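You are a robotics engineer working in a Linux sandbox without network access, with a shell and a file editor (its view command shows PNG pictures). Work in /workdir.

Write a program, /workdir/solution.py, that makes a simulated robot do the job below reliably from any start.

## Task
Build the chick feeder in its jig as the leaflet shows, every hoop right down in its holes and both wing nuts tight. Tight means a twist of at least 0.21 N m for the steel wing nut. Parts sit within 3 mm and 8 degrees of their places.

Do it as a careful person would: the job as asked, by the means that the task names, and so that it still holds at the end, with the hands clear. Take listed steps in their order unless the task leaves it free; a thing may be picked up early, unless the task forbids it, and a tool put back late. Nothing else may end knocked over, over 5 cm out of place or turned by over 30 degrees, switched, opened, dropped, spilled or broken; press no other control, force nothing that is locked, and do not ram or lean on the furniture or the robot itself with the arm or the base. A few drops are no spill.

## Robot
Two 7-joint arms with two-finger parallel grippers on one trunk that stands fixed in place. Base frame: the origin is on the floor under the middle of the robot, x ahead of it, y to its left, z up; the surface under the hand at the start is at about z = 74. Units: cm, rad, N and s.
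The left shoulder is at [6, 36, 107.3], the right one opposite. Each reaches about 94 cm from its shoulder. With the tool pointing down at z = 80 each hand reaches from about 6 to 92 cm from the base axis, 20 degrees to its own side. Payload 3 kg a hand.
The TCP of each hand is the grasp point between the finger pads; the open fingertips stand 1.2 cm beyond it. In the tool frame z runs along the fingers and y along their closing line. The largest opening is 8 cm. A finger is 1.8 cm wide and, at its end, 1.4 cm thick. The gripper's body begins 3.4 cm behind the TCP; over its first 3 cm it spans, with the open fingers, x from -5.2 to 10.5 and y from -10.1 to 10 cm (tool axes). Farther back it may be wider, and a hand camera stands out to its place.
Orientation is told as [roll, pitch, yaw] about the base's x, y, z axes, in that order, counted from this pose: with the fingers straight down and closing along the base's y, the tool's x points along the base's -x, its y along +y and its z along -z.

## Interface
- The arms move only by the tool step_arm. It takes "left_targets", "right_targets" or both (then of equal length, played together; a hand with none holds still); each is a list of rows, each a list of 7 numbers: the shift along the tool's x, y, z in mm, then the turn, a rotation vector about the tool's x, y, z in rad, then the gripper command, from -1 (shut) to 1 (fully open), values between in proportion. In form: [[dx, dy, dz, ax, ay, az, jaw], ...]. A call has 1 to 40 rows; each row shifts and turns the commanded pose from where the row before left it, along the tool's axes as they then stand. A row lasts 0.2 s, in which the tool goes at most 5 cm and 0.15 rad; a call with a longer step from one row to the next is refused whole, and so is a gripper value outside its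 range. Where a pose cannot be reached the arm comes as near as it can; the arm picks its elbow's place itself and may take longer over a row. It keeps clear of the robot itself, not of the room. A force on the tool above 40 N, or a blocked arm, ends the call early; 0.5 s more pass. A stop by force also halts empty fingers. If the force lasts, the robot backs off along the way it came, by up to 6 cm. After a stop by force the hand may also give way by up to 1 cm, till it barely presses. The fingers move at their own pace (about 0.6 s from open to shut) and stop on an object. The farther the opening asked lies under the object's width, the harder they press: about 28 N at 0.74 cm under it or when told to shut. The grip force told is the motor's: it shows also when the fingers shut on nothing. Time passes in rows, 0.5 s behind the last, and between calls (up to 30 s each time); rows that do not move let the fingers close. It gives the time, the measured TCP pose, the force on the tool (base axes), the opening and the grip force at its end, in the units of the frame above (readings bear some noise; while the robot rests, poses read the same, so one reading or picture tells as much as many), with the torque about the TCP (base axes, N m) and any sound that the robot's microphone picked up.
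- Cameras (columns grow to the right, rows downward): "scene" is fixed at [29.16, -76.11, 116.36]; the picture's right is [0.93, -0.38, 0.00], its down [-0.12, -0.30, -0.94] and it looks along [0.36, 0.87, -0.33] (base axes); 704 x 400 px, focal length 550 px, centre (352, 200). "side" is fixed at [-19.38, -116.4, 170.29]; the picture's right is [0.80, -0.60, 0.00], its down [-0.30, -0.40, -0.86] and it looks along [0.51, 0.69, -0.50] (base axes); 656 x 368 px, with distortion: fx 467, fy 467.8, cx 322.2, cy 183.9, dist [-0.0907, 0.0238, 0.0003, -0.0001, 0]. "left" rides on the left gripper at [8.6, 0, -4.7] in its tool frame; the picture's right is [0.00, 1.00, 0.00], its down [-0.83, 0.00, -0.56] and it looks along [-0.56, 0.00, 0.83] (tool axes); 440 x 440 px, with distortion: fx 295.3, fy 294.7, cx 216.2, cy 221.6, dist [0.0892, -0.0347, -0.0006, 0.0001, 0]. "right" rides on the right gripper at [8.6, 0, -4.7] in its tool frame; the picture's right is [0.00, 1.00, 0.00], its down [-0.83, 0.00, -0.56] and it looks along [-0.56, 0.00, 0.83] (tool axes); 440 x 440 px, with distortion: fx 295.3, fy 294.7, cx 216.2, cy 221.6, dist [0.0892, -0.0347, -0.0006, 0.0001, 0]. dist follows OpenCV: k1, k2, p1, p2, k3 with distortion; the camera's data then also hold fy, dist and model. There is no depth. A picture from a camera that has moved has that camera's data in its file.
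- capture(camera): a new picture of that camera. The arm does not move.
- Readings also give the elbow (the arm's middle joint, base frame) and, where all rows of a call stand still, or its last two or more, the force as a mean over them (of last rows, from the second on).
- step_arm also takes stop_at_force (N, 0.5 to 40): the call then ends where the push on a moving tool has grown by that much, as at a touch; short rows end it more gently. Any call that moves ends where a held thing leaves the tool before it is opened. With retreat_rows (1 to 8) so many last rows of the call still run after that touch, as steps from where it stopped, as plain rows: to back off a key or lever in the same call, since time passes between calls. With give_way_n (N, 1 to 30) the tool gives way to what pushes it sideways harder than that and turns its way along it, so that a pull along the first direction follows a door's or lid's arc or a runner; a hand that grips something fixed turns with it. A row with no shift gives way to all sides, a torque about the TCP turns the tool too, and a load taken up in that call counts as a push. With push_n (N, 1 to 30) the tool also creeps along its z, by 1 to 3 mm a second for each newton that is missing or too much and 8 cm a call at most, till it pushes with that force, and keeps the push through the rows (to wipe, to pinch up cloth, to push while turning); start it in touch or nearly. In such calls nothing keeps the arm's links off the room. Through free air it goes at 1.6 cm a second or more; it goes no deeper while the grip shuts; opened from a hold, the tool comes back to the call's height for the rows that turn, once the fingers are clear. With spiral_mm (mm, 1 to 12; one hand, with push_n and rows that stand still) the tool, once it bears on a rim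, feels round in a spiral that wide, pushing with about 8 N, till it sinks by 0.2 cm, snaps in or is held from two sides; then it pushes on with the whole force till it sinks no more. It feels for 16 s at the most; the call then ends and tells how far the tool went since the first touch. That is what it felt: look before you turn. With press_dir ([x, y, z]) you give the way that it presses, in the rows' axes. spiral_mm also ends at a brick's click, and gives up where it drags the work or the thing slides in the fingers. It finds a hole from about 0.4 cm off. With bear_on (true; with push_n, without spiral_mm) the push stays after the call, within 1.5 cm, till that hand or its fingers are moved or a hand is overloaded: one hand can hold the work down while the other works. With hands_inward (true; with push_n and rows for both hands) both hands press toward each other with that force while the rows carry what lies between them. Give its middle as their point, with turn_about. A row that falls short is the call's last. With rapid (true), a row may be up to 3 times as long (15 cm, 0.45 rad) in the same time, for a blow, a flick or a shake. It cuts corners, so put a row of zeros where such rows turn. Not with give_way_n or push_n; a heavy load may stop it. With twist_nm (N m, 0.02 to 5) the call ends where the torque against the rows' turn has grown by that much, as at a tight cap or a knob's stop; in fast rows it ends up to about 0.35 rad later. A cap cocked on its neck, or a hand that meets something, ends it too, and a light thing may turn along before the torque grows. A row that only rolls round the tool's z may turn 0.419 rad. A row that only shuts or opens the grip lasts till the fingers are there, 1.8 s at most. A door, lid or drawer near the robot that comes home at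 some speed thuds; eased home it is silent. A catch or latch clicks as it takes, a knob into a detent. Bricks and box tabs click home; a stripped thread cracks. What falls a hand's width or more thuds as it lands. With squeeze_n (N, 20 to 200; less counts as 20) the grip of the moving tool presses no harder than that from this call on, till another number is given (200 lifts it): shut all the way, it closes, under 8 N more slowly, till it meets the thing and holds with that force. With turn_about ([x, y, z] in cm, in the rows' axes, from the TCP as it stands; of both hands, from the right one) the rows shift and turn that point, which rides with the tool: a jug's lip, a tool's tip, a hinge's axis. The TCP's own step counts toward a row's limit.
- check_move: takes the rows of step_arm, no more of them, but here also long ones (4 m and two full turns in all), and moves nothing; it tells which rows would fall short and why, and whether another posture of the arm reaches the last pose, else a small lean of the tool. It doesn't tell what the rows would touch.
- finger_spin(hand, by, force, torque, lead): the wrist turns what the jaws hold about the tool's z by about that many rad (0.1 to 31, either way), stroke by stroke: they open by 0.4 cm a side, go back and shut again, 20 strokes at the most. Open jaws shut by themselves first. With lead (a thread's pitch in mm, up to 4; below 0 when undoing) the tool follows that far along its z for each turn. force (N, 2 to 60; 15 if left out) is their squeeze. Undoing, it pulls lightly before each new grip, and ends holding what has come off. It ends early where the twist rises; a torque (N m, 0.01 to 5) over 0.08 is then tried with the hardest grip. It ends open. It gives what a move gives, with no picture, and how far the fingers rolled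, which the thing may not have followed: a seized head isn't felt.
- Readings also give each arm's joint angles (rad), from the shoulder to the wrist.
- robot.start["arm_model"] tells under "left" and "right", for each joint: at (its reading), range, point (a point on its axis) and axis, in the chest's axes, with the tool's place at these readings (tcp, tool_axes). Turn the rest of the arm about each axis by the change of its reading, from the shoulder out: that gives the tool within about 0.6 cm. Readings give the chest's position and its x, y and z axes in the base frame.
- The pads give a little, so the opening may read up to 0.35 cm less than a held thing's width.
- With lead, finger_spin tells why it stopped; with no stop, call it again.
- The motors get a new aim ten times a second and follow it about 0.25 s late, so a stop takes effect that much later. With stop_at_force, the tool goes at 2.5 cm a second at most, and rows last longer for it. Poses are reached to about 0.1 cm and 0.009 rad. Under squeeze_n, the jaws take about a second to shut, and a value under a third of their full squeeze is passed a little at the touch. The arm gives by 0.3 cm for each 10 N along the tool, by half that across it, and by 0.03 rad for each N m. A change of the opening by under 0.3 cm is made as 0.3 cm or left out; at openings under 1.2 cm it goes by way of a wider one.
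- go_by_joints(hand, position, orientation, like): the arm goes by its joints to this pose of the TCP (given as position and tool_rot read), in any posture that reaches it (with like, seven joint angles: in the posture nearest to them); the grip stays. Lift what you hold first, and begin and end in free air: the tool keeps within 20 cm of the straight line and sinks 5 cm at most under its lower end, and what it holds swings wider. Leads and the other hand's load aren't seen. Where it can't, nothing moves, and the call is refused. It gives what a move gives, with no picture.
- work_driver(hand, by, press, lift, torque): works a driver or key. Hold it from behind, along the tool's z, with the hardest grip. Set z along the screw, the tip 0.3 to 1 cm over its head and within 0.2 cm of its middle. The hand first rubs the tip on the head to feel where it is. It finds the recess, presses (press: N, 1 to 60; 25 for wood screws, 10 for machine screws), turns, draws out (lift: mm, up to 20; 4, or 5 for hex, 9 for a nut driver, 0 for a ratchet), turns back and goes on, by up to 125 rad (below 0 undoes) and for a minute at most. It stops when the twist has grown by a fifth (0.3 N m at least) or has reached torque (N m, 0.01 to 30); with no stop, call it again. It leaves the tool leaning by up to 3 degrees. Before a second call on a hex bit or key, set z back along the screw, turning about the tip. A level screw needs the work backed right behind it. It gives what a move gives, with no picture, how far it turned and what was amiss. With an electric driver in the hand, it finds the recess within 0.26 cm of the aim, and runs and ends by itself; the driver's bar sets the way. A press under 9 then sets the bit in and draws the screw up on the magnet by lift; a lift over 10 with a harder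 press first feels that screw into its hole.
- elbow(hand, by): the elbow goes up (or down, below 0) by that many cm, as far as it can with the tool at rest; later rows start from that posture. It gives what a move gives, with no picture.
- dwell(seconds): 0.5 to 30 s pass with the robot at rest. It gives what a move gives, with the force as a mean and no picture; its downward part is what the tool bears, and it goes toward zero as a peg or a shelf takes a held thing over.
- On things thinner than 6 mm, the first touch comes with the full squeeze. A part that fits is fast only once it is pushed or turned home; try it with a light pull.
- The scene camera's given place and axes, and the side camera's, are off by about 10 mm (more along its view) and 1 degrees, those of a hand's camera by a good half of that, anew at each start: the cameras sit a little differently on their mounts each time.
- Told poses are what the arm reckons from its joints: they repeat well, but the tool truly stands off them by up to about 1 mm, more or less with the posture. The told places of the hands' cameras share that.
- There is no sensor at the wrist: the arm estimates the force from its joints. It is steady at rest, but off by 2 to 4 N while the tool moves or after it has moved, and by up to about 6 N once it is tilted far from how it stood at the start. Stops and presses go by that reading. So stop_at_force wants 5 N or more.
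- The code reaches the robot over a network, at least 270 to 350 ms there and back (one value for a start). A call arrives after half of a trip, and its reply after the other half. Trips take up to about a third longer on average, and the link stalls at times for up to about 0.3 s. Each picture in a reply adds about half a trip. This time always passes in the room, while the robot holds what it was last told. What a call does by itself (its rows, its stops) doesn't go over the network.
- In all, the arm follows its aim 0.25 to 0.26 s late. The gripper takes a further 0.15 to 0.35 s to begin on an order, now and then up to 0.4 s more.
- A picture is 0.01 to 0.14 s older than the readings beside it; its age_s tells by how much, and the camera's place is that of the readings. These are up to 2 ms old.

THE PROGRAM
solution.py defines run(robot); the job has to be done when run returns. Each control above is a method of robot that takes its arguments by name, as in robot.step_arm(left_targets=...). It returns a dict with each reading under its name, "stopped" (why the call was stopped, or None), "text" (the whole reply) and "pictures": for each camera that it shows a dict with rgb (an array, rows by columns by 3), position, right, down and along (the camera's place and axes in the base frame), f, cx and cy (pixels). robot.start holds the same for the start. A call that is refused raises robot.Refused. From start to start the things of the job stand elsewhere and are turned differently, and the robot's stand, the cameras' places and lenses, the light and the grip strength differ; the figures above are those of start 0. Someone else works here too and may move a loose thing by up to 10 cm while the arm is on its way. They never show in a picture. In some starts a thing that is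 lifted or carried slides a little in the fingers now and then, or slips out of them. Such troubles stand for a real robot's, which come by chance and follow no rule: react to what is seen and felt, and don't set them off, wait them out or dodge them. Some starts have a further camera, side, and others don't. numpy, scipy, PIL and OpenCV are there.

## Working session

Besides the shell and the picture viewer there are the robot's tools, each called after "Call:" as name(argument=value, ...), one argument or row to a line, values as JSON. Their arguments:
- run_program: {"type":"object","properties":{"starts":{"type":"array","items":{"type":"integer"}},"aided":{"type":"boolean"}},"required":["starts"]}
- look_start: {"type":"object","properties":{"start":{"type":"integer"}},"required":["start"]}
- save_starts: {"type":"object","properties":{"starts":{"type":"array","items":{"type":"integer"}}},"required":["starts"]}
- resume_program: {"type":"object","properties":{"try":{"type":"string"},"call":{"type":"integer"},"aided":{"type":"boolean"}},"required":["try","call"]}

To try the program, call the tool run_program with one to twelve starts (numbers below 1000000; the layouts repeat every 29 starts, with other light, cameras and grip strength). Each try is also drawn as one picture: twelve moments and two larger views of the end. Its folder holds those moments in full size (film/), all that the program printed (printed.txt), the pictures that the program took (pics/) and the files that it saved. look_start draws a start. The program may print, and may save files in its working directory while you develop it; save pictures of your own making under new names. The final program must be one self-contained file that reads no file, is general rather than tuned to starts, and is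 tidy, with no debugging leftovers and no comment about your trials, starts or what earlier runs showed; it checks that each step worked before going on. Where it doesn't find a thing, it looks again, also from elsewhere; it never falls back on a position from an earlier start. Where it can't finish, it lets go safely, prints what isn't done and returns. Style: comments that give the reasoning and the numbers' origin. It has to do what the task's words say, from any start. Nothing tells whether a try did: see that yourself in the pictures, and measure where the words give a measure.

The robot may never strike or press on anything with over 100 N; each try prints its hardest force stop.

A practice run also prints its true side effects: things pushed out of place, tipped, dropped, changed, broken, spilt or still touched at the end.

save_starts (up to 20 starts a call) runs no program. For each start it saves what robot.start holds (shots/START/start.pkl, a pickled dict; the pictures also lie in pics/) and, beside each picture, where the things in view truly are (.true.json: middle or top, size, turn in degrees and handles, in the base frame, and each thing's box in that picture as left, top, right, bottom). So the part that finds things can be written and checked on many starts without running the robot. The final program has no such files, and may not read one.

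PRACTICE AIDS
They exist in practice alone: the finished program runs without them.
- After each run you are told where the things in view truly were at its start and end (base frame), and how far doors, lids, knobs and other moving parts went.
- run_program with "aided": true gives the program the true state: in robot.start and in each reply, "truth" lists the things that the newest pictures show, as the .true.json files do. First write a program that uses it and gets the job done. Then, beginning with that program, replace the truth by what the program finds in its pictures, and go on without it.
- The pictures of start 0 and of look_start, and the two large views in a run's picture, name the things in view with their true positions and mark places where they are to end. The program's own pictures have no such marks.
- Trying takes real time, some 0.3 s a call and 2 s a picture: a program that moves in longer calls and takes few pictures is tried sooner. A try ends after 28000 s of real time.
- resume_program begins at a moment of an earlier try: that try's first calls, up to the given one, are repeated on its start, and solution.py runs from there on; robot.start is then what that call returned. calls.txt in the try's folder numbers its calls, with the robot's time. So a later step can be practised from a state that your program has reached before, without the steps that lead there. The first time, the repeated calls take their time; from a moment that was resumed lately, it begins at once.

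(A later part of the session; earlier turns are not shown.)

```bash
cd /workdir && cat src/60_handle.py
```

```text
# ------------------------------------------------- picking up and putting in

PAD = np.array([0, 0, 0.3])              # the middle of the pads, in the tool frame


def grip_at(point, yaw, pitch, cost=0.0, rest=Pose([0, 0, 0])):
    """A pair (cost, hold): a part's pose in the tool frame with the pads on one of its points.

    The point and the hand's angles are given in a level frame, in which the part has the pose `rest`.
    """
    R = down(yaw, pitch)
    return cost + abs(pitch) / 8, Pose(point - R @ PAD, R).inv() @ rest


def grips(points, yaws, pitches):
    return [grip_at(np.array(point), yaw, pitch) for point, yaw, pitch in itertools.product(points, yaws, pitches)]


def pad_height(pitch):
    """How low the pads' middle may go over a level: their corners, 0.9 cm out and on, keep 1.5 mm off it."""
    return 0.15 + 0.9 * (np.cos(np.radians(pitch)) + abs(np.sin(np.radians(pitch))))


# Where to feel for a hole, around the place that the pictures give, in steps of the holes' play.
ALL_AROUND = [np.zeros(3)] * 2 + [0.09 * heading(60 * i) for i in range(6)] + [0.18 * heading(45 * i) for i in range(8)]
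IN_LINE = [step * X + aside * Y for aside in (0, 0.08, -0.08) for step in (0, 0.11, -0.11, 0.22, -0.22, 0.33, -0.33)]


@dataclass
class Handling:
    grips: list
    opening: float                       # of the jaws as they come and go
    width: tuple                         # the least and most that the jaws read when shut on it
    entry: float = 0.0                   # height over its seat at which it first meets the trough
    watched: bool = False                # seen edge-on by its own hand, so the other one has to look too
    lead: tuple = (0, 0, 2.0)            # from where it comes to the entry, in its own axes
    grounded: bool = False               # so low that the fingertips have to touch the bench
    level_view: bool = False             # seen from the side alone while held, so only its height can be measured


NUT_PITCH = -25                          # at the studs: the box on the hand's back then clears the bracket
HANDLING = {
    "partition": Handling(grips([[0, 0, -2.0]], (0, 180), (0, 8, -8, 16, -16)), 1.8, (0.04, 0.4), -FLOOR, True),
    # A hoop is taken at a bend: on its straight top it would swing between the pads.
    # Once the brackets stand, the hand has to lean far out to keep clear of them.
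    "hoop": Handling(grips([[x, 0, -0.55] for x in (-1.4, 1.4)], (0, 180), (0, 8, -8, 16, -16, 24, -24))
                     + [grip_at(np.array([k * 2.2, 0, -0.8]), yaw, 42, 3) for yaw, k in ((0, 1), (180, -1))],
                     1.4, (0.04, 0.55), 1.38, True),
    # The upright passes the trough's end wall by only 1 mm, so it comes down further out.
    "bracket": Handling(grips([[UPRIGHT, 0, SLOT_BOTTOM - 1.4]], (90, -90), [0])
                        + [grip_at(np.array([UPRIGHT, 0, SLOT_BOTTOM - 1]), yaw, pitch, 1.5) for yaw in (90, -90) for pitch in (10, -10, 20, -20)],
                        4.0, (0.04, 0.45), STUD_TOP - END_PLATE, lead=(0.6, 0, 3.0)),
    # By its wing tips, which leaves its whole face in the camera's view.
    "nut": Handling(grips([[0, 0, 1.55]], (90, -90), [NUT_PITCH]), 4.2, (2.6, 3.3), 0.95, level_view=True),
    # Off its middle, toward the camera's side, the bar's near end stays in the picture.
    "bar": Handling([grip_at(np.array([k * x, 0, pad_height(pitch) + 0.05 - BAR_HALF]), yaw, pitch, x / 3)
                     for yaw, k in ((0, -1), (180, 1)) for x in (4.5, 6, 7.5, 9) for pitch in (0, 8, -8)],
                    3.0, (1.3, 1.95), BRACKET_HEIGHT - SLOT_BOTTOM + 0.65),
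}


def want(value, enough, weight=1.0):
    """A cost that is nothing where a margin is enough and rises ever faster below."""
    return weight * max(enough - value, 0) ** 2


def effort(bench, hand, tool, opening, cloud):
    """How hard it is for a hand to come down to a pose; infinite if it cannot."""
    slack = min(hand.slack(tool), hand.slack(tool.shifted(7 * Z)))
    if slack < 0.7 or norm((tool(-14 * Z) - bench.parking(bench.other(hand)).p)[:2]) < 30:
        return np.inf
    room = bench.room([tool.shifted(rise * Z) for rise in (0, 2, 5)], opening, cloud)
    if room < -0.35:
        return np.inf
    # With its camera toward the robot a hand turns least; and its wrist should not lean out over other people's things.
    return (want(slack, 4, 0.5) + want(room, 1, 3) + abs(wrap(hand.split(tool)[0])) / 150
            + want(max(46, abs(tool.p[1])), abs(tool(-25 * Z)[1]), 0.1))


def plan(bench, things, handling, targets, hands=None):
    """The easiest (cost, hand, thing, hold, index) that takes one of some things to one of some (cost, pose), or None."""
    cloud, starts, best = bench.cloud(), [], None
    for hand, thing, (cost, hold) in itertools.product(hands or bench.hands, things, handling.grips):
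        tool = thing.pose @ hold.inv()
        cost += effort(bench, hand, tool, handling.opening, cloud) + norm(tool.p - SHOULDER[hand.side]) / 100
        if cost < np.inf:
            starts.append((cost, hand, thing, hold))
    for cost, hand, thing, hold in sorted(starts, key=lambda start: start[0]):
        cloud = bench.cloud([thing])
        for index, (extra, target) in enumerate(targets):
            if best is None or cost + extra < best[0]:
                total = cost + extra + effort(bench, hand, target @ hold.inv(), handling.opening, cloud)
                if total < (best[0] if best else np.inf):
                    best = total, hand, thing, hold, index
    return best


def leaning(hoop, degrees):
    """A hoop's pose with the same tips, leaning by some angle."""
    return Pose(hoop(-HOOP_DROP * Z), turn(Z, hoop.yaw) @ turn(X, degrees)) @ Pose(HOOP_DROP * Z)


def refit(bench, thing, views):
    """A standing thing's pose in close pictures, near the one it is thought to have; or None."""
    blockers, guess = bench.blockers([thing]), thing.pose
    boxes = lambda pose: thing.part.solids(pose) + blockers
    if thing.name == "hoop":
        guess = max((leaning(guess, lean) for lean in np.arange(-14, 15, 2)),
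                    key=lambda pose: support(views, HOOP.outline.placed(pose), blockers, 3)[0])
    # Hoops and partitions lean in their slots; a nut turns about its axis even when it lies.
    lean, spin = {"hoop": (2, 0.01), "partition": (2, 0.01), "nut": (0.01, 6)}.get(thing.name, (0.01, 0.01))
    place = lambda v: sliding(guess)(v).nudged(np.radians([0, 0, 0, v[3], 0, v[4]])).shifted(v[5] * Z)
    pose, _ = fit_outline(views, thing.part.outline, place, np.array([0.3, 0.3, 2, lean, spin, 0.03]), (9, 5, 3, 2), boxes)
    # The newest picture that shows enough of it tells whether it is still there.
    seen = [support([view], thing.part.outline.placed(pose), boxes(pose)) for view in views[::-1]]
    share, count = next((found for found in seen if found[1] >= 15), seen[0])
    note(f"refit {thing.name} {share:.2f} {count} moved {np.round(pose.p - thing.pose.p, 2)} {angle_between(pose.R, thing.pose.R):.1f}")
    return pose if share > 0.5 and count >= 8 else None


def resight(bench, thing, views):
    pose = refit(bench, thing, views)
    if pose is None:
        raise Mishap(thing, "is not where it was")
    thing.pose = pose


def level_with(pose, like):
    """A pose's place and heading, but tilted like another."""
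    return Pose(pose.p, turn(Z, wrap(pose.yaw - like.yaw)) @ like.R)


def take(bench, hand, thing, hold, handling):
    """Looks at a thing once more and shuts the jaws on it."""
    hand.jaw, views = handling.opening, []
    tool = thing.pose @ hold.inv()
    above = tool.shifted((thing.top + 3.5 - tool.p[2]) * Z)
    # A picture from the side gives what one along the jaws' plane cannot.
    cloud = bench.cloud()
    sides = [above.shifted(3 * Z + k * 6 * above.R[:, 1]) for k in (-1, 1)] + [above.shifted(5 * Z)]
    aside = max(sides, key=lambda pose: min(hand.slack(pose), bench.room([pose], hand.jaw, cloud), 1.5))
    for pose in (aside, above):
        bench.travel(hand, pose)
        views.append(hand.look())
    resight(bench, thing, views)
    upright = leaning(thing.pose, 0) if thing.name == "hoop" else level_with(thing.pose, tool @ hold)
    tool = upright @ hold.inv()
    # The jaws come down where it is; if it leans, they then push it upright.
    around = tool.shifted(at_height((thing.pose @ hold.inv())(PAD) - tool(PAD), 0) * (thing.name == "hoop"))
    if (hand.move(around.shifted((above.p[2] - around.p[2]) * Z)) or hand.move(around.shifted(0.5 * Z), 0.5, stop_at_force=10)
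            or hand.settle(tool)):
        hand.move(above)
        raise Mishap(thing, "could not be reached without touching something")
    try:
        if norm(around.p - tool.p) < 0.4:
            resight(bench, thing, views + [hand.look()])
        else:
            thing.pose = upright
        if handling.grounded:
            hand.press(tool.shifted(-0.35 * Z), 5, 0.05)
            note(f"ground {hand.pose.p[2] - tool.p[2]:.2f} {hand.force}")
        hand.grip(0)
        note(f"grip {hand.opening}")
        if not handling.width[0] < hand.opening < handling.width[1]:
            raise Mishap(thing, "was not between the jaws")
    except Mishap:
        hand.grip(handling.opening)
        hand.move(above)
        raise
    # The pads centre and square it; along them it stays where it stood.
    off = hand.pose.inv()(thing.pose(hold.inv()(PAD))) - PAD
    hand.held, hand.hold = thing, hold.shifted(off * [1, 0, 1])


def pick(bench, hand, thing, hold, handling):
    take(bench, hand, thing, hold, handling)
    hand.move(hand.aim.shifted(2 * Z), 0.4)


def let_go(bench, hand, opening):
    """Opens the jaws, at first only a little so that they do not fling the thing over, and leaves upward."""
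    thing, hand.held = hand.held, None
    thing.pose = hand.pose @ hand.hold
    hand.grip(hand.opening + 0.5)
    hand.grip(opening)
    hand.move(hand.aim.shifted((thing.top + 3 - hand.aim.p[2]) * Z), 0.6)


def set_down(bench, hand, target, opening):
    """Puts the held thing on the bench."""
    tool = target.shifted((hand.trough.p[2] - RIM - bench.height + 0.15) * Z) @ hand.hold.inv()
    bench.travel(hand, tool.shifted(2.5 * Z))
    hand.move(tool.shifted(1.0 * Z))
    hand.press(tool, 6)                  # it lands early if it has slid down between the pads
    let_go(bench, hand, opening)


def watch_from(bench, hand, target):
    """Brings the other hand to where it sees what this one holds from the side."""
    other, cloud = bench.other(hand), bench.cloud()
    poses = [viewpoint(target, distance, -other.sign * yaw, pitch) for distance in (24, 28)
             for yaw, pitch in ((52, -26), (40, -24), (62, -20), (45, -14))]
    blockers = bench.blockers([bench.trough])
    usable = [pose for pose in poses if other.slack(pose) > 2 and bench.room([pose], 8, cloud) > 1]
    if not usable:
        return None
    pose = min(usable, key=lambda pose: hidden(target + sheet(3, 2, 3), pose(CAMERA_AT), blockers).mean().round(1))
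    if norm(pose.p - other.aim.p) > 2:
        other.jaw = 8.0
        bench.travel(other, pose, polite=False)
    return other


def follow_trough(bench, hand, view, blockers):
    """Corrects this arm's idea of the trough, and of all that is built into it."""
    trough = locate_trough([view], hand.trough, blockers)
    if trough is not None:
        note(f"trough {hand.side} {np.round(trough.p - hand.trough.p, 2)} {trough.yaw - hand.trough.yaw:.2f}")
        hand.trough = trough
    for thing in bench.things:
        if thing.seat is not None:
            thing.pose = hand.trough @ thing.seat


def look_at_work(bench, hand, watcher):
    """Pictures from a hand over the trough and from the one that watches it, if any, in the first one's reckoning."""
    views = [hand.look()]
    around = bench.blockers([bench.trough]) + hand.solids()
    if hand.held:
        around += hand.held.part.solids(hand.pose @ hand.hold)
    if watcher:
        views.append(watcher.look())
        follow_trough(bench, watcher, views[1], around)
    follow_trough(bench, hand, views[0], around)
    if watcher:
        # Both see the same trough, which takes out the difference between the two arms' reckoning.
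        views[1].cam = hand.trough @ watcher.trough.inv() @ views[1].cam
    return views


def measure_hold(bench, hand, views, level_view):
    """Finds from pictures how the held thing now sits in the jaws: it may have slid down, or swung about the pads."""
    part, blockers = hand.held.part, bench.blockers() + hand.solids()
    boxes = lambda pose: part.solids(pose) + blockers
    before = hand.pose @ hand.hold
    usual = np.array([support([view], part.outline.placed(before), boxes(before))[1] for view in views])
    spread = np.array([1e-3, 0.02, 0.2, 0.5, 1e-2, 1e-2] if level_view else [0.2, 0.02, 0.2, 0.5, 3, 0.3])

    def slid(hold, x, y, drop, roll, pitch, yaw):
        R = Rotation.from_rotvec([roll, pitch, yaw], degrees=True).as_matrix()
        return hand.pose @ Pose(PAD + [x, y, 0] - R @ PAD, R) @ hold.shifted(-drop * hand.pose.R[2])

    def shown(pose, reach=1):
        # A pose gains nothing by hiding most of the thing from view.
        seen = np.array([support([view], part.outline.placed(pose), boxes(pose), reach) for view in views])
        return np.mean(seen[:, 0] * np.minimum(seen[:, 1] / (0.85 * usual + 1), 1))

    def fit(guess, reaches):
        hold = hand.pose.inv() @ guess
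        pose, _ = fit_outline(views, part.outline, lambda v: slid(hold, *v), spread, reaches, boxes)
        # Of two that fit alike, the one that has moved less is the likelier.
        return shown(pose) - 0.05 * np.tanh(norm(pose(part.cloud) - before(part.cloud)).mean()), pose

    fits = [fit(before, (6, 4, 2, 1.5))]
    for widest in [0] if level_view else (9, 36):
        guesses = [slid(hand.hold, 0, 0, drop, 0, swing, 0)
                   for drop in np.arange(-0.6, 2.5, 0.3) for swing in range(-widest, widest + 1, 3)]
        fits += [fit(guess, (4, 3, 2, 1.5)) for guess in sorted(guesses, key=lambda pose: -shown(pose, 3))[:3 + widest // 15]]
        share, pose = max(fits, key=lambda found: found[0])
        if share > 0.8:
            break
    change = before.inv() @ pose
    note(f"hold {hand.held.name} {share:.2f} {np.round(change.p, 2)} {np.round(Rotation.from_matrix(change.R).as_rotvec(degrees=True), 1)}")
    if share > 0.4:
        hand.hold = hand.pose.inv() @ pose


def feel_in(bench, hand, seat, handling, watcher):
    """Brings the held thing over its seat and lowers it; where it meets the rim, it tries again a little aside."""
    tool = lambda rise, aside=np.zeros(3): hand.trough @ seat.shifted(rise * Z + aside) @ hand.hold.inv()
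    measure = lambda: measure_hold(bench, hand, look_at_work(bench, hand, watcher), handling.level_view)
    hover, lead = handling.entry + 0.4, seat.R @ handling.lead
    measure()
    # If it has shifted in the jaws, the hand makes up for that while it is still high.
    if bench.room([tool(0), tool(hover)], handling.opening, bench.cloud()) < -0.35 or hand.slack(tool(0)) < 0:
        return False
    hand.follow(hand.line(tool(hover, lead), 1.0) + hand.line(tool(hover + 0.5, lead * [1, 1, 0]), 1.0, tool(hover, lead)))
    for aside in IN_LINE if handling.level_view else ALL_AROUND:
        for _ in range(3):
            before = tool(hover)
            measure()
            hand.settle(tool(hover, aside))
            if norm(tool(hover).p - before.p) < 0.4:
                break
        stopped = hand.press(tool(handling.entry - 0.45, aside), 6)
        left = hand.pose.p[2] - tool(0).p[2]
        note(f"probe {aside} {bool(stopped)} {handling.entry - left:.2f} F {hand.force}")
        if left < handling.entry - 0.2:
            stopped = hand.press(tool(-0.25), 8, 0.15)
            left = hand.pose.p[2] - tool(0).p[2]
            note(f"home {bool(stopped)} {left:.2f} F {hand.force}")
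            if left < 0.4:
                return True
        hand.move(hand.aim.shifted((tool(hover + 0.3).p[2] - hand.aim.p[2]) * Z), 0.4)
    return False


def leave_in(bench, hand, seat, handling):
    """Lets go of the held thing in its seat."""
    thing = hand.held
    if thing.name == "hoop":
        # In the middle of its holes a hoop falls over by 7.5 degrees; against their wall, 1 mm off, it stands.
        hand.move(hand.aim.shifted(0.4 * Z), 0.3)
        hand.move(hand.trough @ seat.shifted(0.12 * X) @ hand.hold.inv(), 0.25)
    let_go(bench, hand, min(handling.opening, 1.1) if thing.name == "hoop" else handling.opening)
    thing.holder, thing.seat, thing.pose = None, seat, hand.trough @ seat


def insert(bench, hand, seat, handling):
    """Puts the held thing into its seat on the trough, lets go and leaves upward.  Returns the hand that watched."""
    thing = hand.held
    bench.travel(hand, hand.trough @ seat.shifted((handling.entry + 0.4) * Z + seat.R @ handling.lead) @ hand.hold.inv())
    watcher = watch_from(bench, hand, hand.trough(seat.p) - 1.5 * Z) if handling.watched else None
    if not feel_in(bench, hand, seat, handling, watcher):
        raise Trouble(f"the {thing.name} would not go into its place")
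    leave_in(bench, hand, seat, handling)
    return watcher


def inspect(bench, hand, thing, views):
    """Measures how a built-in thing sits.  Returns how far its middle is off its place, and by what angle it is."""
    seat, part, blockers = hand.trough @ thing.seat, thing.part, bench.blockers([thing]) + hand.solids()
    boxes = lambda pose: part.solids(pose) + blockers
    # A hoop may lean in its holes, and a bracket turn about its stud.
    guesses = [leaning(seat, angle) if thing.name == "hoop" else seat.turned(Z, angle, seat.p)
               for angle in (range(-8, 9, 2) if thing.name in ("hoop", "bracket") else [0])]
    guess = max(guesses, key=lambda pose: support(views, part.outline.placed(pose), boxes(pose), 2)[0])
    pose, share = fit_outline(views, part.outline, lambda v: guess.nudged(np.r_[v[:3], np.radians(v[3:])]),
                              np.array([0.1, 0.1, 0.15, 1.5, 1.5, 1.5]), (6, 4, 2, 1.5), boxes)
    middle = part.boxes.reshape(-1, 3).min(0) / 2 + part.boxes.reshape(-1, 3).max(0) / 2
    note(f"inspect {thing.name} {share:.2f} {np.round(seat.inv()(pose(middle)) - middle, 2)} {np.round(Rotation.from_matrix(seat.R.T @ pose.R).as_rotvec(degrees=True), 1)} {[(t['centre'], t['yaw'], t['tilt']) for t in truths(hand, thing.name) if norm(t['centre'] - pose(middle)) < 1.4]}")
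    if share < 0.5:
        thing.seat = None
        raise Mishap(thing, "is not in its place")
    thing.pose = pose
    return norm(pose(middle) - seat(middle)), angle_between(pose.R, seat.R)


def straighten(bench, thing):
    """Takes hold of a built-in thing as it stands and sets it square in its seat."""
    handling = HANDLING[thing.name]
    choice = plan(bench, [thing], handling, [(0, bench.trough.pose @ thing.seat)])
    note(f"straighten {thing.name} {choice and choice[0]}")
    if choice:
        _, hand, _, hold, _ = choice
        seat, thing.seat = thing.seat, None
        take(bench, hand, thing, hold, handling)
        thing.seat = seat
        follow_trough(bench, hand, hand.look(), bench.blockers([bench.trough]) + hand.solids() + thing.part.solids(thing.pose))
        tool = hand.trough @ seat @ hand.hold.inv()
        hand.follow(hand.line(tool.shifted(0.03 * Z), 0.15, twist=2.0), stop_at_force=15)
        leave_in(bench, hand, seat, handling)


def either_way(pose):
    return [pose, pose.turned(Z, 180, pose.p)]


def loose(bench, kind, suits=lambda thing: True):
    """The things of a kind that are not built in yet, from left to right.  If none is known, one is looked for."""
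    for _ in range(2):
        things = [t for t in bench.things if t.name == kind and t.seat is None and suits(t)]
        if things:
            return sorted(things, key=lambda t: -t.pose.p[1])
        survey(bench, [kind])
    raise Trouble(f"there is no {kind} left to be seen")


def persist(bench, step, tries=8):
    """Does a step; after a mishap it finds the thing anew and starts the step over."""
    for _ in range(tries):
        mark(bench, "step")
        try:
            return step()
        except Mishap as mishap:
            print(f"{mishap}: looking again")
            note(f"MISHAP {mishap}")
            find_again(bench, mishap.thing)
    raise Trouble(f"a step went wrong {tries} times")


def build_in(bench, kind, seats):
    """Puts a thing of some kind into one of some equally good seats."""
    # Hoops go from left to right on the bench as on the trough, so each arm works on its own side.
    things, handling = loose(bench, kind)[:1 if kind == "hoop" else None], HANDLING[kind]
    choice = plan(bench, things, handling, [(0, bench.trough.pose @ seat) for seat in seats])
    if choice is None:
        raise Trouble(f"no hand can get at the {kind}")
    cost, hand, thing, hold, index = choice
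    note(f"plan {kind} {hand.side} {cost:.1f} {np.round(thing.pose.p, 1)} pitch {angle_between((thing.pose @ hold.inv()).R, down(hand.split(thing.pose @ hold.inv())[0])):.0f} yaw {hand.split(thing.pose @ hold.inv())[0]:.0f}")
    pick(bench, hand, thing, hold, handling)
    watcher = insert(bench, hand, seats[index], handling)
    inspect(bench, hand, thing, look_at_work(bench, hand, watcher))
```

```bash
cd /workdir && cat src/10_base.py src/20_view.py src/25_edges.py
```

```text
"""Builds the chick feeder in its jig, in the leaflet's order: two partitions,
eight hoops, two fork brackets, two wing nuts, the spinner bar.

Everything is found with the hand cameras, which are first calibrated on the
trough's hole pattern.  Lengths are in cm and angles in degrees unless noted.
The parts' sizes were measured in rectified close-ups; the hand's come from the
robot's description and from pictures of it.
"""
import functools
import itertools
from dataclasses import dataclass

import cv2
import numpy as np
from scipy.ndimage import map_coordinates
from scipy.optimize import least_squares, minimize
from scipy.spatial import cKDTree
from scipy.spatial.transform import Rotation

X, Y, Z = np.eye(3)
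TOOL_DOWN = np.diag([-1.0, 1.0, -1.0])   # the tool's axes at roll = pitch = yaw = 0
CAMERA_AT = np.array([8.6, 0.0, -4.7])   # the hand camera, in the tool frame
CAMERA_ALONG = np.array([-0.5635, 0.0, 0.8261])
SHOULDER = {"left": np.array([6.0, 36.0, 107.3]), "right": np.array([6.0, -36.0, 107.3])}
BENCH = 74.0                             # as told; the trough's measured height refines it
FINGERTIP = 1.2                          # beyond the TCP


class Trouble(Exception):
    """A step did not work and cannot be mended."""


class Mishap(Exception):
    """Something went wrong with a thing in a way that another try may mend."""

    def __init__(self, thing, what):
        super().__init__(f"the {thing.name} {what}")
        self.thing = thing


# ------------------------------------------------------------------ geometry

def turn(axis, degrees):
    return Rotation.from_rotvec(np.radians(degrees) * np.asarray(axis, float)).as_matrix()


def down(yaw=0.0, pitch=0.0, roll=0.0):
    """Tool axes for fingers down.  A positive pitch lifts the camera's side."""
    return turn(Z, yaw) @ turn(Y, pitch) @ turn(X, roll) @ TOOL_DOWN


def heading(degrees):
    return turn(Z, degrees) @ X


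def bearing(v):
    return float(np.degrees(np.arctan2(v[1], v[0])))


def wrap(degrees, period=360.0):
    return (degrees + period / 2) % period - period / 2


def norm(v):
    return np.linalg.norm(v, axis=-1)


def at_height(p, z):
    return np.array([p[0], p[1], z], float)


def angle_between(a, b):
    return np.degrees(Rotation.from_matrix(a.T @ b).magnitude())


class Pose:
    """A rigid frame: origin p and axes R (as columns)."""

    def __init__(self, p, R=np.eye(3)):
        self.p, self.R = np.array(p, float), np.array(R, float)

    def __call__(self, points):
        return np.asarray(points, float) @ self.R.T + self.p

    def __matmul__(self, other):
        return Pose(self(other.p), self.R @ other.R)

    def inv(self):
        return Pose(-self.R.T @ self.p, self.R.T)

    def shifted(self, d):
        return Pose(self.p + d, self.R)

    def turned(self, axis, degrees, about):
        R = turn(axis, degrees)
        return Pose(about + R @ (self.p - about), R @ self.R)

    def nudged(self, v):
        """Shifted by v[:3] and turned by the rotation vector v[3:] (rad), in its own axes."""
        return self @ Pose(v[:3], Rotation.from_rotvec(v[3:6]).as_matrix())

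    @property
    def yaw(self):
        return bearing(self.R[:, 0])


def flat(p, yaw):
    return Pose(p, turn(Z, yaw))


# ------------------------------------------------------------------ pictures

class View:
    """One picture of a hand camera, with that camera's calibrated place."""

    def __init__(self, picture, mount, opening, hues):
        self.rgb = np.asarray(picture["rgb"])
        self.opening, self.hues = opening, hues
        u, _, vt = np.linalg.svd(np.column_stack([picture[k] for k in ("right", "down", "along")]))
        self.told = Pose(picture["position"], u @ vt)
        self.K = np.array([[picture["f"], 0, picture["cx"]],
                           [0, picture.get("fy", picture["f"]), picture["cy"]], [0, 0, 1.0]])
        self.dist = np.array(picture.get("dist", np.zeros(5)), float)
        self.cam = self.told.nudged(mount)
        # Logarithms make contrasts the same in light and shade; the 12 keeps
        # the grain of the darkest parts down.
        self.logs = np.log(self.rgb.astype(np.float32) + 12)
        self.bright = self.logs.mean(2)

    def gradients(self):
        """The change per pixel, across and down, of brightness and of two hues, as shares of the brightness."""
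        red, green, blue = cv2.split(self.rgb.astype(np.float32))
        light = (red + green + blue) / 3
        level = cv2.GaussianBlur(light, (0, 0), 2.0) + 12
        # Shadows and grain change the brightness alone, so the hues count more.
        hues = [(one - other) / (cv2.GaussianBlur(light, (0, 0), 0.7) + 12) for one, other in ((red, blue), (red, green))]
        hues = cv2.GaussianBlur(np.dstack(hues), (0, 0), 0.9)
        light = cv2.GaussianBlur(light, (0, 0), 0.6)
        return [np.dstack([cv2.Sobel(light, -1, i, j) / level, cv2.Sobel(hues, -1, i, j) * np.float32([1.5, 0.7])]) / 8
                for i, j in ((1, 0), (0, 1))]

    def hue(self):
        """Log red over blue and log red over green."""
        logs = np.log(cv2.GaussianBlur(self.rgb.astype(np.float32), (0, 0), 0.8) + 12)
        return logs[..., :1] - logs[..., [2, 1]]

    def material(self, name):
        """From -1 to 1: how much each pixel looks like a material.  Warmth is 0 for steel and 1 for the bench."""
        steel, bench = self.hues
        warmth = (self.hue[..., 0] - steel[0]) / (bench[0] - steel[0])
        red = (self.hue[..., 1] - bench[1] - 0.25) / 0.1
        likeness = {"steel": (0.55 - warmth) / 0.2, "paper": (0.65 - warmth) / 0.15, "red": red,
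                    "pine": np.minimum((warmth - 1.33) / 0.2, -red)}[name]
        return np.clip(likeness, -1, 1).astype(np.float32)

    def project(self, points):
        q = (np.asarray(points, float) - self.cam.p) @ self.cam.R
        depth = np.maximum(q[..., 2], 1e-3)
        x, y = np.clip(q[..., 0] / depth, -1.3, 1.3), np.clip(q[..., 1] / depth, -1.3, 1.3)
        r2, (k1, k2, p1, p2, k3) = x * x + y * y, self.dist
        gain = 1 + r2 * (k1 + r2 * (k2 + r2 * k3))
        u = x * gain + 2 * p1 * x * y + p2 * (r2 + 2 * x * x)
        v = y * gain + p1 * (r2 + 2 * y * y) + 2 * p2 * x * y
        return np.stack([self.K[0, 0] * u + self.K[0, 2], self.K[1, 1] * v + self.K[1, 2]], -1)

    def on_level(self, pixels, z):
        """Where the pixels' rays meet the height z."""
        pixels = np.asarray(pixels, float)
        xy = cv2.undistortPoints(pixels.reshape(-1, 1, 2), self.K, self.dist).reshape(-1, 2)
        rays = np.c_[xy, np.ones(len(xy))] @ self.cam.R.T
        points = self.cam.p + rays * ((z - self.cam.p[2]) / np.minimum(rays[:, 2], -1e-3))[:, None]
        return points.reshape(pixels.shape[:-1] + (3,))

    def shows(self, pixels, border=4, fingers=True):
        """True for pixels in the picture and not behind the hand's own fingers."""
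        u, v = pixels[..., 0], pixels[..., 1]
        rows, columns = self.bright.shape
        inside = (u > border) & (u < columns - border) & (v > border) & (v < rows - border)
        # The fingers fill the rows from 305 down.  Their inner edges lie 26 px
        # from the middle column per cm of half opening; 14 px covers the mount's error.
        between = np.abs(u - self.K[0, 2]) < 13 * self.opening - 14
        return inside & ((v < 305) | between | (not fingers))

    def sample(self, image, points):
        uv = self.project(points).astype(np.float32)
        return cv2.remap(image, uv[..., 0], uv[..., 1], cv2.INTER_LINEAR, borderMode=cv2.BORDER_REPLICATE)


def patch(pose, half_x, half_y, step):
    """A grid of points in a pose's xy plane, indexed [x, y]."""
    nx, ny = int(round(half_x / step)), int(round(half_y / step))
    x, y = np.meshgrid(np.arange(-nx, nx + 1) * step, np.arange(-ny, ny + 1) * step, indexing="ij")
    return pose(np.stack([x, y, 0 * x], -1))


def dark_dots(view, z, diameter):
    """Places at the height z of round spots that are darker than all around them."""
    distance = norm(view.on_level(view.K[:2, 2], z) - view.cam.p)
    sigma = float(np.clip(0.33 * diameter * view.K[0, 0] / distance, 1.0, 4.0))
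    g = cv2.GaussianBlur(view.bright, (0, 0), sigma)
    xx, yy, xy = (cv2.Sobel(g, cv2.CV_32F, i, j, ksize=3) / 4 for i, j in ((2, 0), (0, 2), (1, 1)))
    # The Hessian's smaller eigenvalue is large for a dot and near zero for a line.
    strength = ((xx + yy) / 2 - np.hypot((xx - yy) / 2, xy)) * sigma ** 2
    peaks = (strength == cv2.dilate(strength, np.ones((5, 5)))) & (strength > 0.02)
    pixels = np.argwhere(peaks)[np.argsort(-strength[peaks])][:, ::-1].astype(float)
    pixels = pixels[view.shows(pixels)][:150]
    return view.on_level(pixels, z) if len(pixels) else np.zeros((0, 3))


def dot_centre(view, guess, diameter):
    """The centroid of a dark round spot near a place, or None if there is none."""
    place = np.array(guess, float)
    for _ in range(4):
        grid = patch(Pose(place), 1.1 * diameter, 1.1 * diameter, diameter / 16)
        radius = norm(grid - place) / diameter
        level = np.exp(view.sample(view.bright, grid))
        around, core = np.median(level[(radius > 0.85) & (radius < 1.05)]), np.percentile(level[radius < 0.6], 10)
        if core > 0.8 * around:
            return None
        # Clipped, so that light that falls into part of a hole does not pull the centroid.
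        weight = np.clip((0.87 * around - level) / (0.87 * around - max(core, 0.55 * around)), 0, 1) * (radius < 0.92)
        place = (grid * weight[..., None]).sum((0, 1)) / weight.sum()
    return place if norm(place - guess) < 0.7 * diameter else None


# ------------------------------------------------- fitting outlines to pictures

class Outline:
    """A part's edges as rows of: point, direction, the normals of the two faces that meet, radius.

    A radius marks the axis of a wire or pin, which shows as a pair of edges.
    """

    def __init__(self, *parts):
        self.rows = np.vstack([part.rows if isinstance(part, Outline) else part for part in parts])
        self.points, self.radius = self.rows[:, :3], self.rows[:, 12]

    def placed(self, pose):
        turned = (self.rows[:, :12].reshape(-1, 4, 3) @ pose.R.T).reshape(-1, 12)
        turned[:, :3] += pose.p
        return Outline(np.c_[turned, self.radius])

    def where(self, keep):
        return Outline(self.rows[keep])


def edge(a, b, faces=((0, 0, 0), (0, 0, 0)), radius=0.0, spacing=0.25):
    a, b = np.array(a, float), np.array(b, float)
    n = max(1, int(round(norm(b - a) / spacing)))
    points = a + (b - a) * (np.arange(n)[:, None] + 0.5) / n
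    return Outline(np.c_[points, np.tile(np.r_[(b - a) / norm(b - a), faces[0], faces[1], radius], (n, 1))])


def prism(corners, through, spacing=0.25, ribs=True):
    """The outline of a flat polygon drawn out along a vector."""
    corners, through = np.array(corners, float), np.array(through, float)
    ahead, cap = np.roll(corners, -1, axis=0), through / norm(through)
    sides = np.cross(ahead - corners, cap) * np.sign(np.cross(corners, ahead).sum(0) @ cap)
    sides /= norm(sides)[:, None]
    edges = []
    for i, (a, b) in enumerate(zip(corners, ahead)):
        edges += [edge(a, b, (sides[i], -cap), 0, spacing), edge(a + through, b + through, (sides[i], cap), 0, spacing)]
        if ribs:
            edges.append(edge(a, a + through, (sides[i - 1], sides[i]), 0, spacing))
    return Outline(*edges)


def cuboid(low, high, spacing=0.25):
    (x0, y0, z0), (x1, y1, z1) = low, high
    return prism([[x0, y0, z0], [x1, y0, z0], [x1, y1, z0], [x0, y1, z0]], (z1 - z0) * Z, spacing)


def hidden(points, eye, boxes):
    """True for points that lie behind one of some boxes (pose, low corner, high corner)."""
    covered = np.zeros(len(points), bool)
    for pose, low, high in boxes:
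        start, end = pose.inv()(eye), pose.inv()(points)
        way = np.where(np.abs(end - start) < 1e-9, 1e-9, end - start)
        t0, t1 = (np.add(low, 0.02) - start) / way, (np.subtract(high, 0.02) - start) / way
        enter, leave = np.minimum(t0, t1).max(1), np.maximum(t0, t1).min(1)
        covered |= (enter < leave) & (enter < 1 - 0.05 / norm(way)) & (enter > 0)
    return covered


def edge_profiles(view, outline, reach, boxes=(), anywhere=False):
    """Edge strength across a placed outline's visible points, in half pixels up to a reach.

    Returns the points' indices, their pixels, the normals there, the offsets and the strengths.
    """
    points, along, to_eye = outline.points, outline.rows[:, 3:6], view.cam.p - outline.points
    facing = np.maximum((outline.rows[:, 6:9] * to_eye).sum(1), (outline.rows[:, 9:12] * to_eye).sum(1))
    pixels = view.project(points)
    tangent = view.project(points + 0.02 * along) - pixels
    scale = view.K[0, 0] / np.maximum(-to_eye @ view.cam.R[:, 2], 1)
    # An edge that runs toward the camera is only a spot in the picture.
    good = (facing >= 0) & (norm(tangent) > 0.004 * scale) & view.shows(pixels, fingers=not anywhere)
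    surface = points + to_eye * (outline.radius / norm(to_eye))[:, None] * 1.5
    good[good] = ~hidden(surface[good], view.cam.p, boxes)
    index = np.flatnonzero(good)
    offsets = np.arange(-2 * reach, 2 * reach + 1) / 2
    if not len(index):
        return index, pixels[index], pixels[index], offsets, np.zeros((0, len(offsets)))
    pixels, tangent = pixels[index], tangent[index] / norm(tangent[index])[:, None]
    normal = tangent[:, ::-1] * [1, -1]
    across = np.cross(along[index], to_eye[index])
    across *= (outline.radius[index] / norm(across))[:, None]
    width = np.abs(((view.project(points[index] + across) - pixels) * normal).sum(1))

    def strength(shift):
        uv = (pixels[:, None] + (offsets + shift[:, None])[..., None] * normal[:, None]).astype(np.float32)
        gx, gy = (cv2.remap(g, uv[..., 0], uv[..., 1], cv2.INTER_LINEAR) for g in view.gradients)
        return np.maximum(norm(gx * normal[:, None, :1] + gy * normal[:, None, 1:])
                          - 0.7 * norm(gx * tangent[:, None, :1] + gy * tangent[:, None, 1:]), 0)

    strengths = np.sqrt(strength(-width) * strength(width)) if width.any() else strength(width)
    return index, pixels, normal, offsets, strengths


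def match_edges(view, outline, reach, boxes=(), anywhere=False):
    """For a placed outline's points: indices, the nearest clear edge's pixel, normal, and weight."""
    index, pixels, normal, offsets, strengths = edge_profiles(view, outline, reach, boxes, anywhere)
    left, middle, right = strengths[:, :-2], strengths[:, 1:-1], strengths[:, 2:]
    # Saturated, so that a highlight does not outweigh the true edge beside it.
    merit = np.tanh(middle / 0.12) * np.exp(-(offsets[1:-1] / reach) ** 2) * ((middle >= left) & (middle > right))
    rows, best = np.arange(len(index)), merit.argmax(1)
    a, b, c = left[rows, best], middle[rows, best], right[rows, best]
    shift = offsets[1:-1][best] + 0.25 * (a - c) / np.minimum(a - 2 * b + c, -1e-9)
    weight = np.where((merit[rows, best] > 0) & (b > 0.015), np.tanh(b / 0.06), 0)
    return index, pixels + np.clip(shift, -reach, reach)[:, None] * normal, normal, weight


def support(views, outline, boxes=(), reach=1):
    """The share of a placed outline's visible points that lie within some pixels of an edge, and their number."""
    hits = np.concatenate([np.tanh(edge_profiles(view, outline, reach, boxes)[4].max(1) / (0.04 + 0.02 * reach))
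                           for view in views])
    return (float(hits.mean()) if len(hits) else 0.0), len(hits)


def fit_outline(views, outline, place, spread, reaches=(6, 4, 2, 2), boxes=lambda pose: ()):
    """Lays an outline on the pictures' edges.

    place(v) is the pose for the free values v, which start at zero; spread tells how
    far each may well be off.  Returns the pose and the support that it finds.
    """
    v = np.zeros(len(spread))
    for reach in reaches:
        pose = place(v)
        matches = [match_edges(view, outline.placed(pose), reach, boxes(pose)) for view in views]

        def errors(v):
            points = place(v)(outline.points)
            return np.concatenate([((view.project(points[index]) - pixels) * normal).sum(1) * np.sqrt(weight)
                                   for view, (index, pixels, normal, weight) in zip(views, matches)])

        for _ in range(4):
            error = errors(v)
            slopes = np.column_stack([(errors(v + 1e-3 * step) - error) / 1e-3 for step in np.diag(spread)])
            trust = 1 / (1 + (error / (0.25 * reach)) ** 2)
            v = v - spread * np.linalg.solve((slopes.T * trust) @ slopes + np.eye(len(v)),
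                                             (slopes.T * trust) @ error + v / spread)
    pose = place(v)
    return pose, support(views, outline.placed(pose), boxes(pose))[0]


def sliding(pose):
    """For fit_outline: a thing that stands on a level and may lie shifted and turned."""
    return lambda v: flat(pose.p + [v[0], v[1], 0], v[2]) @ Pose([0, 0, 0], pose.R)
```

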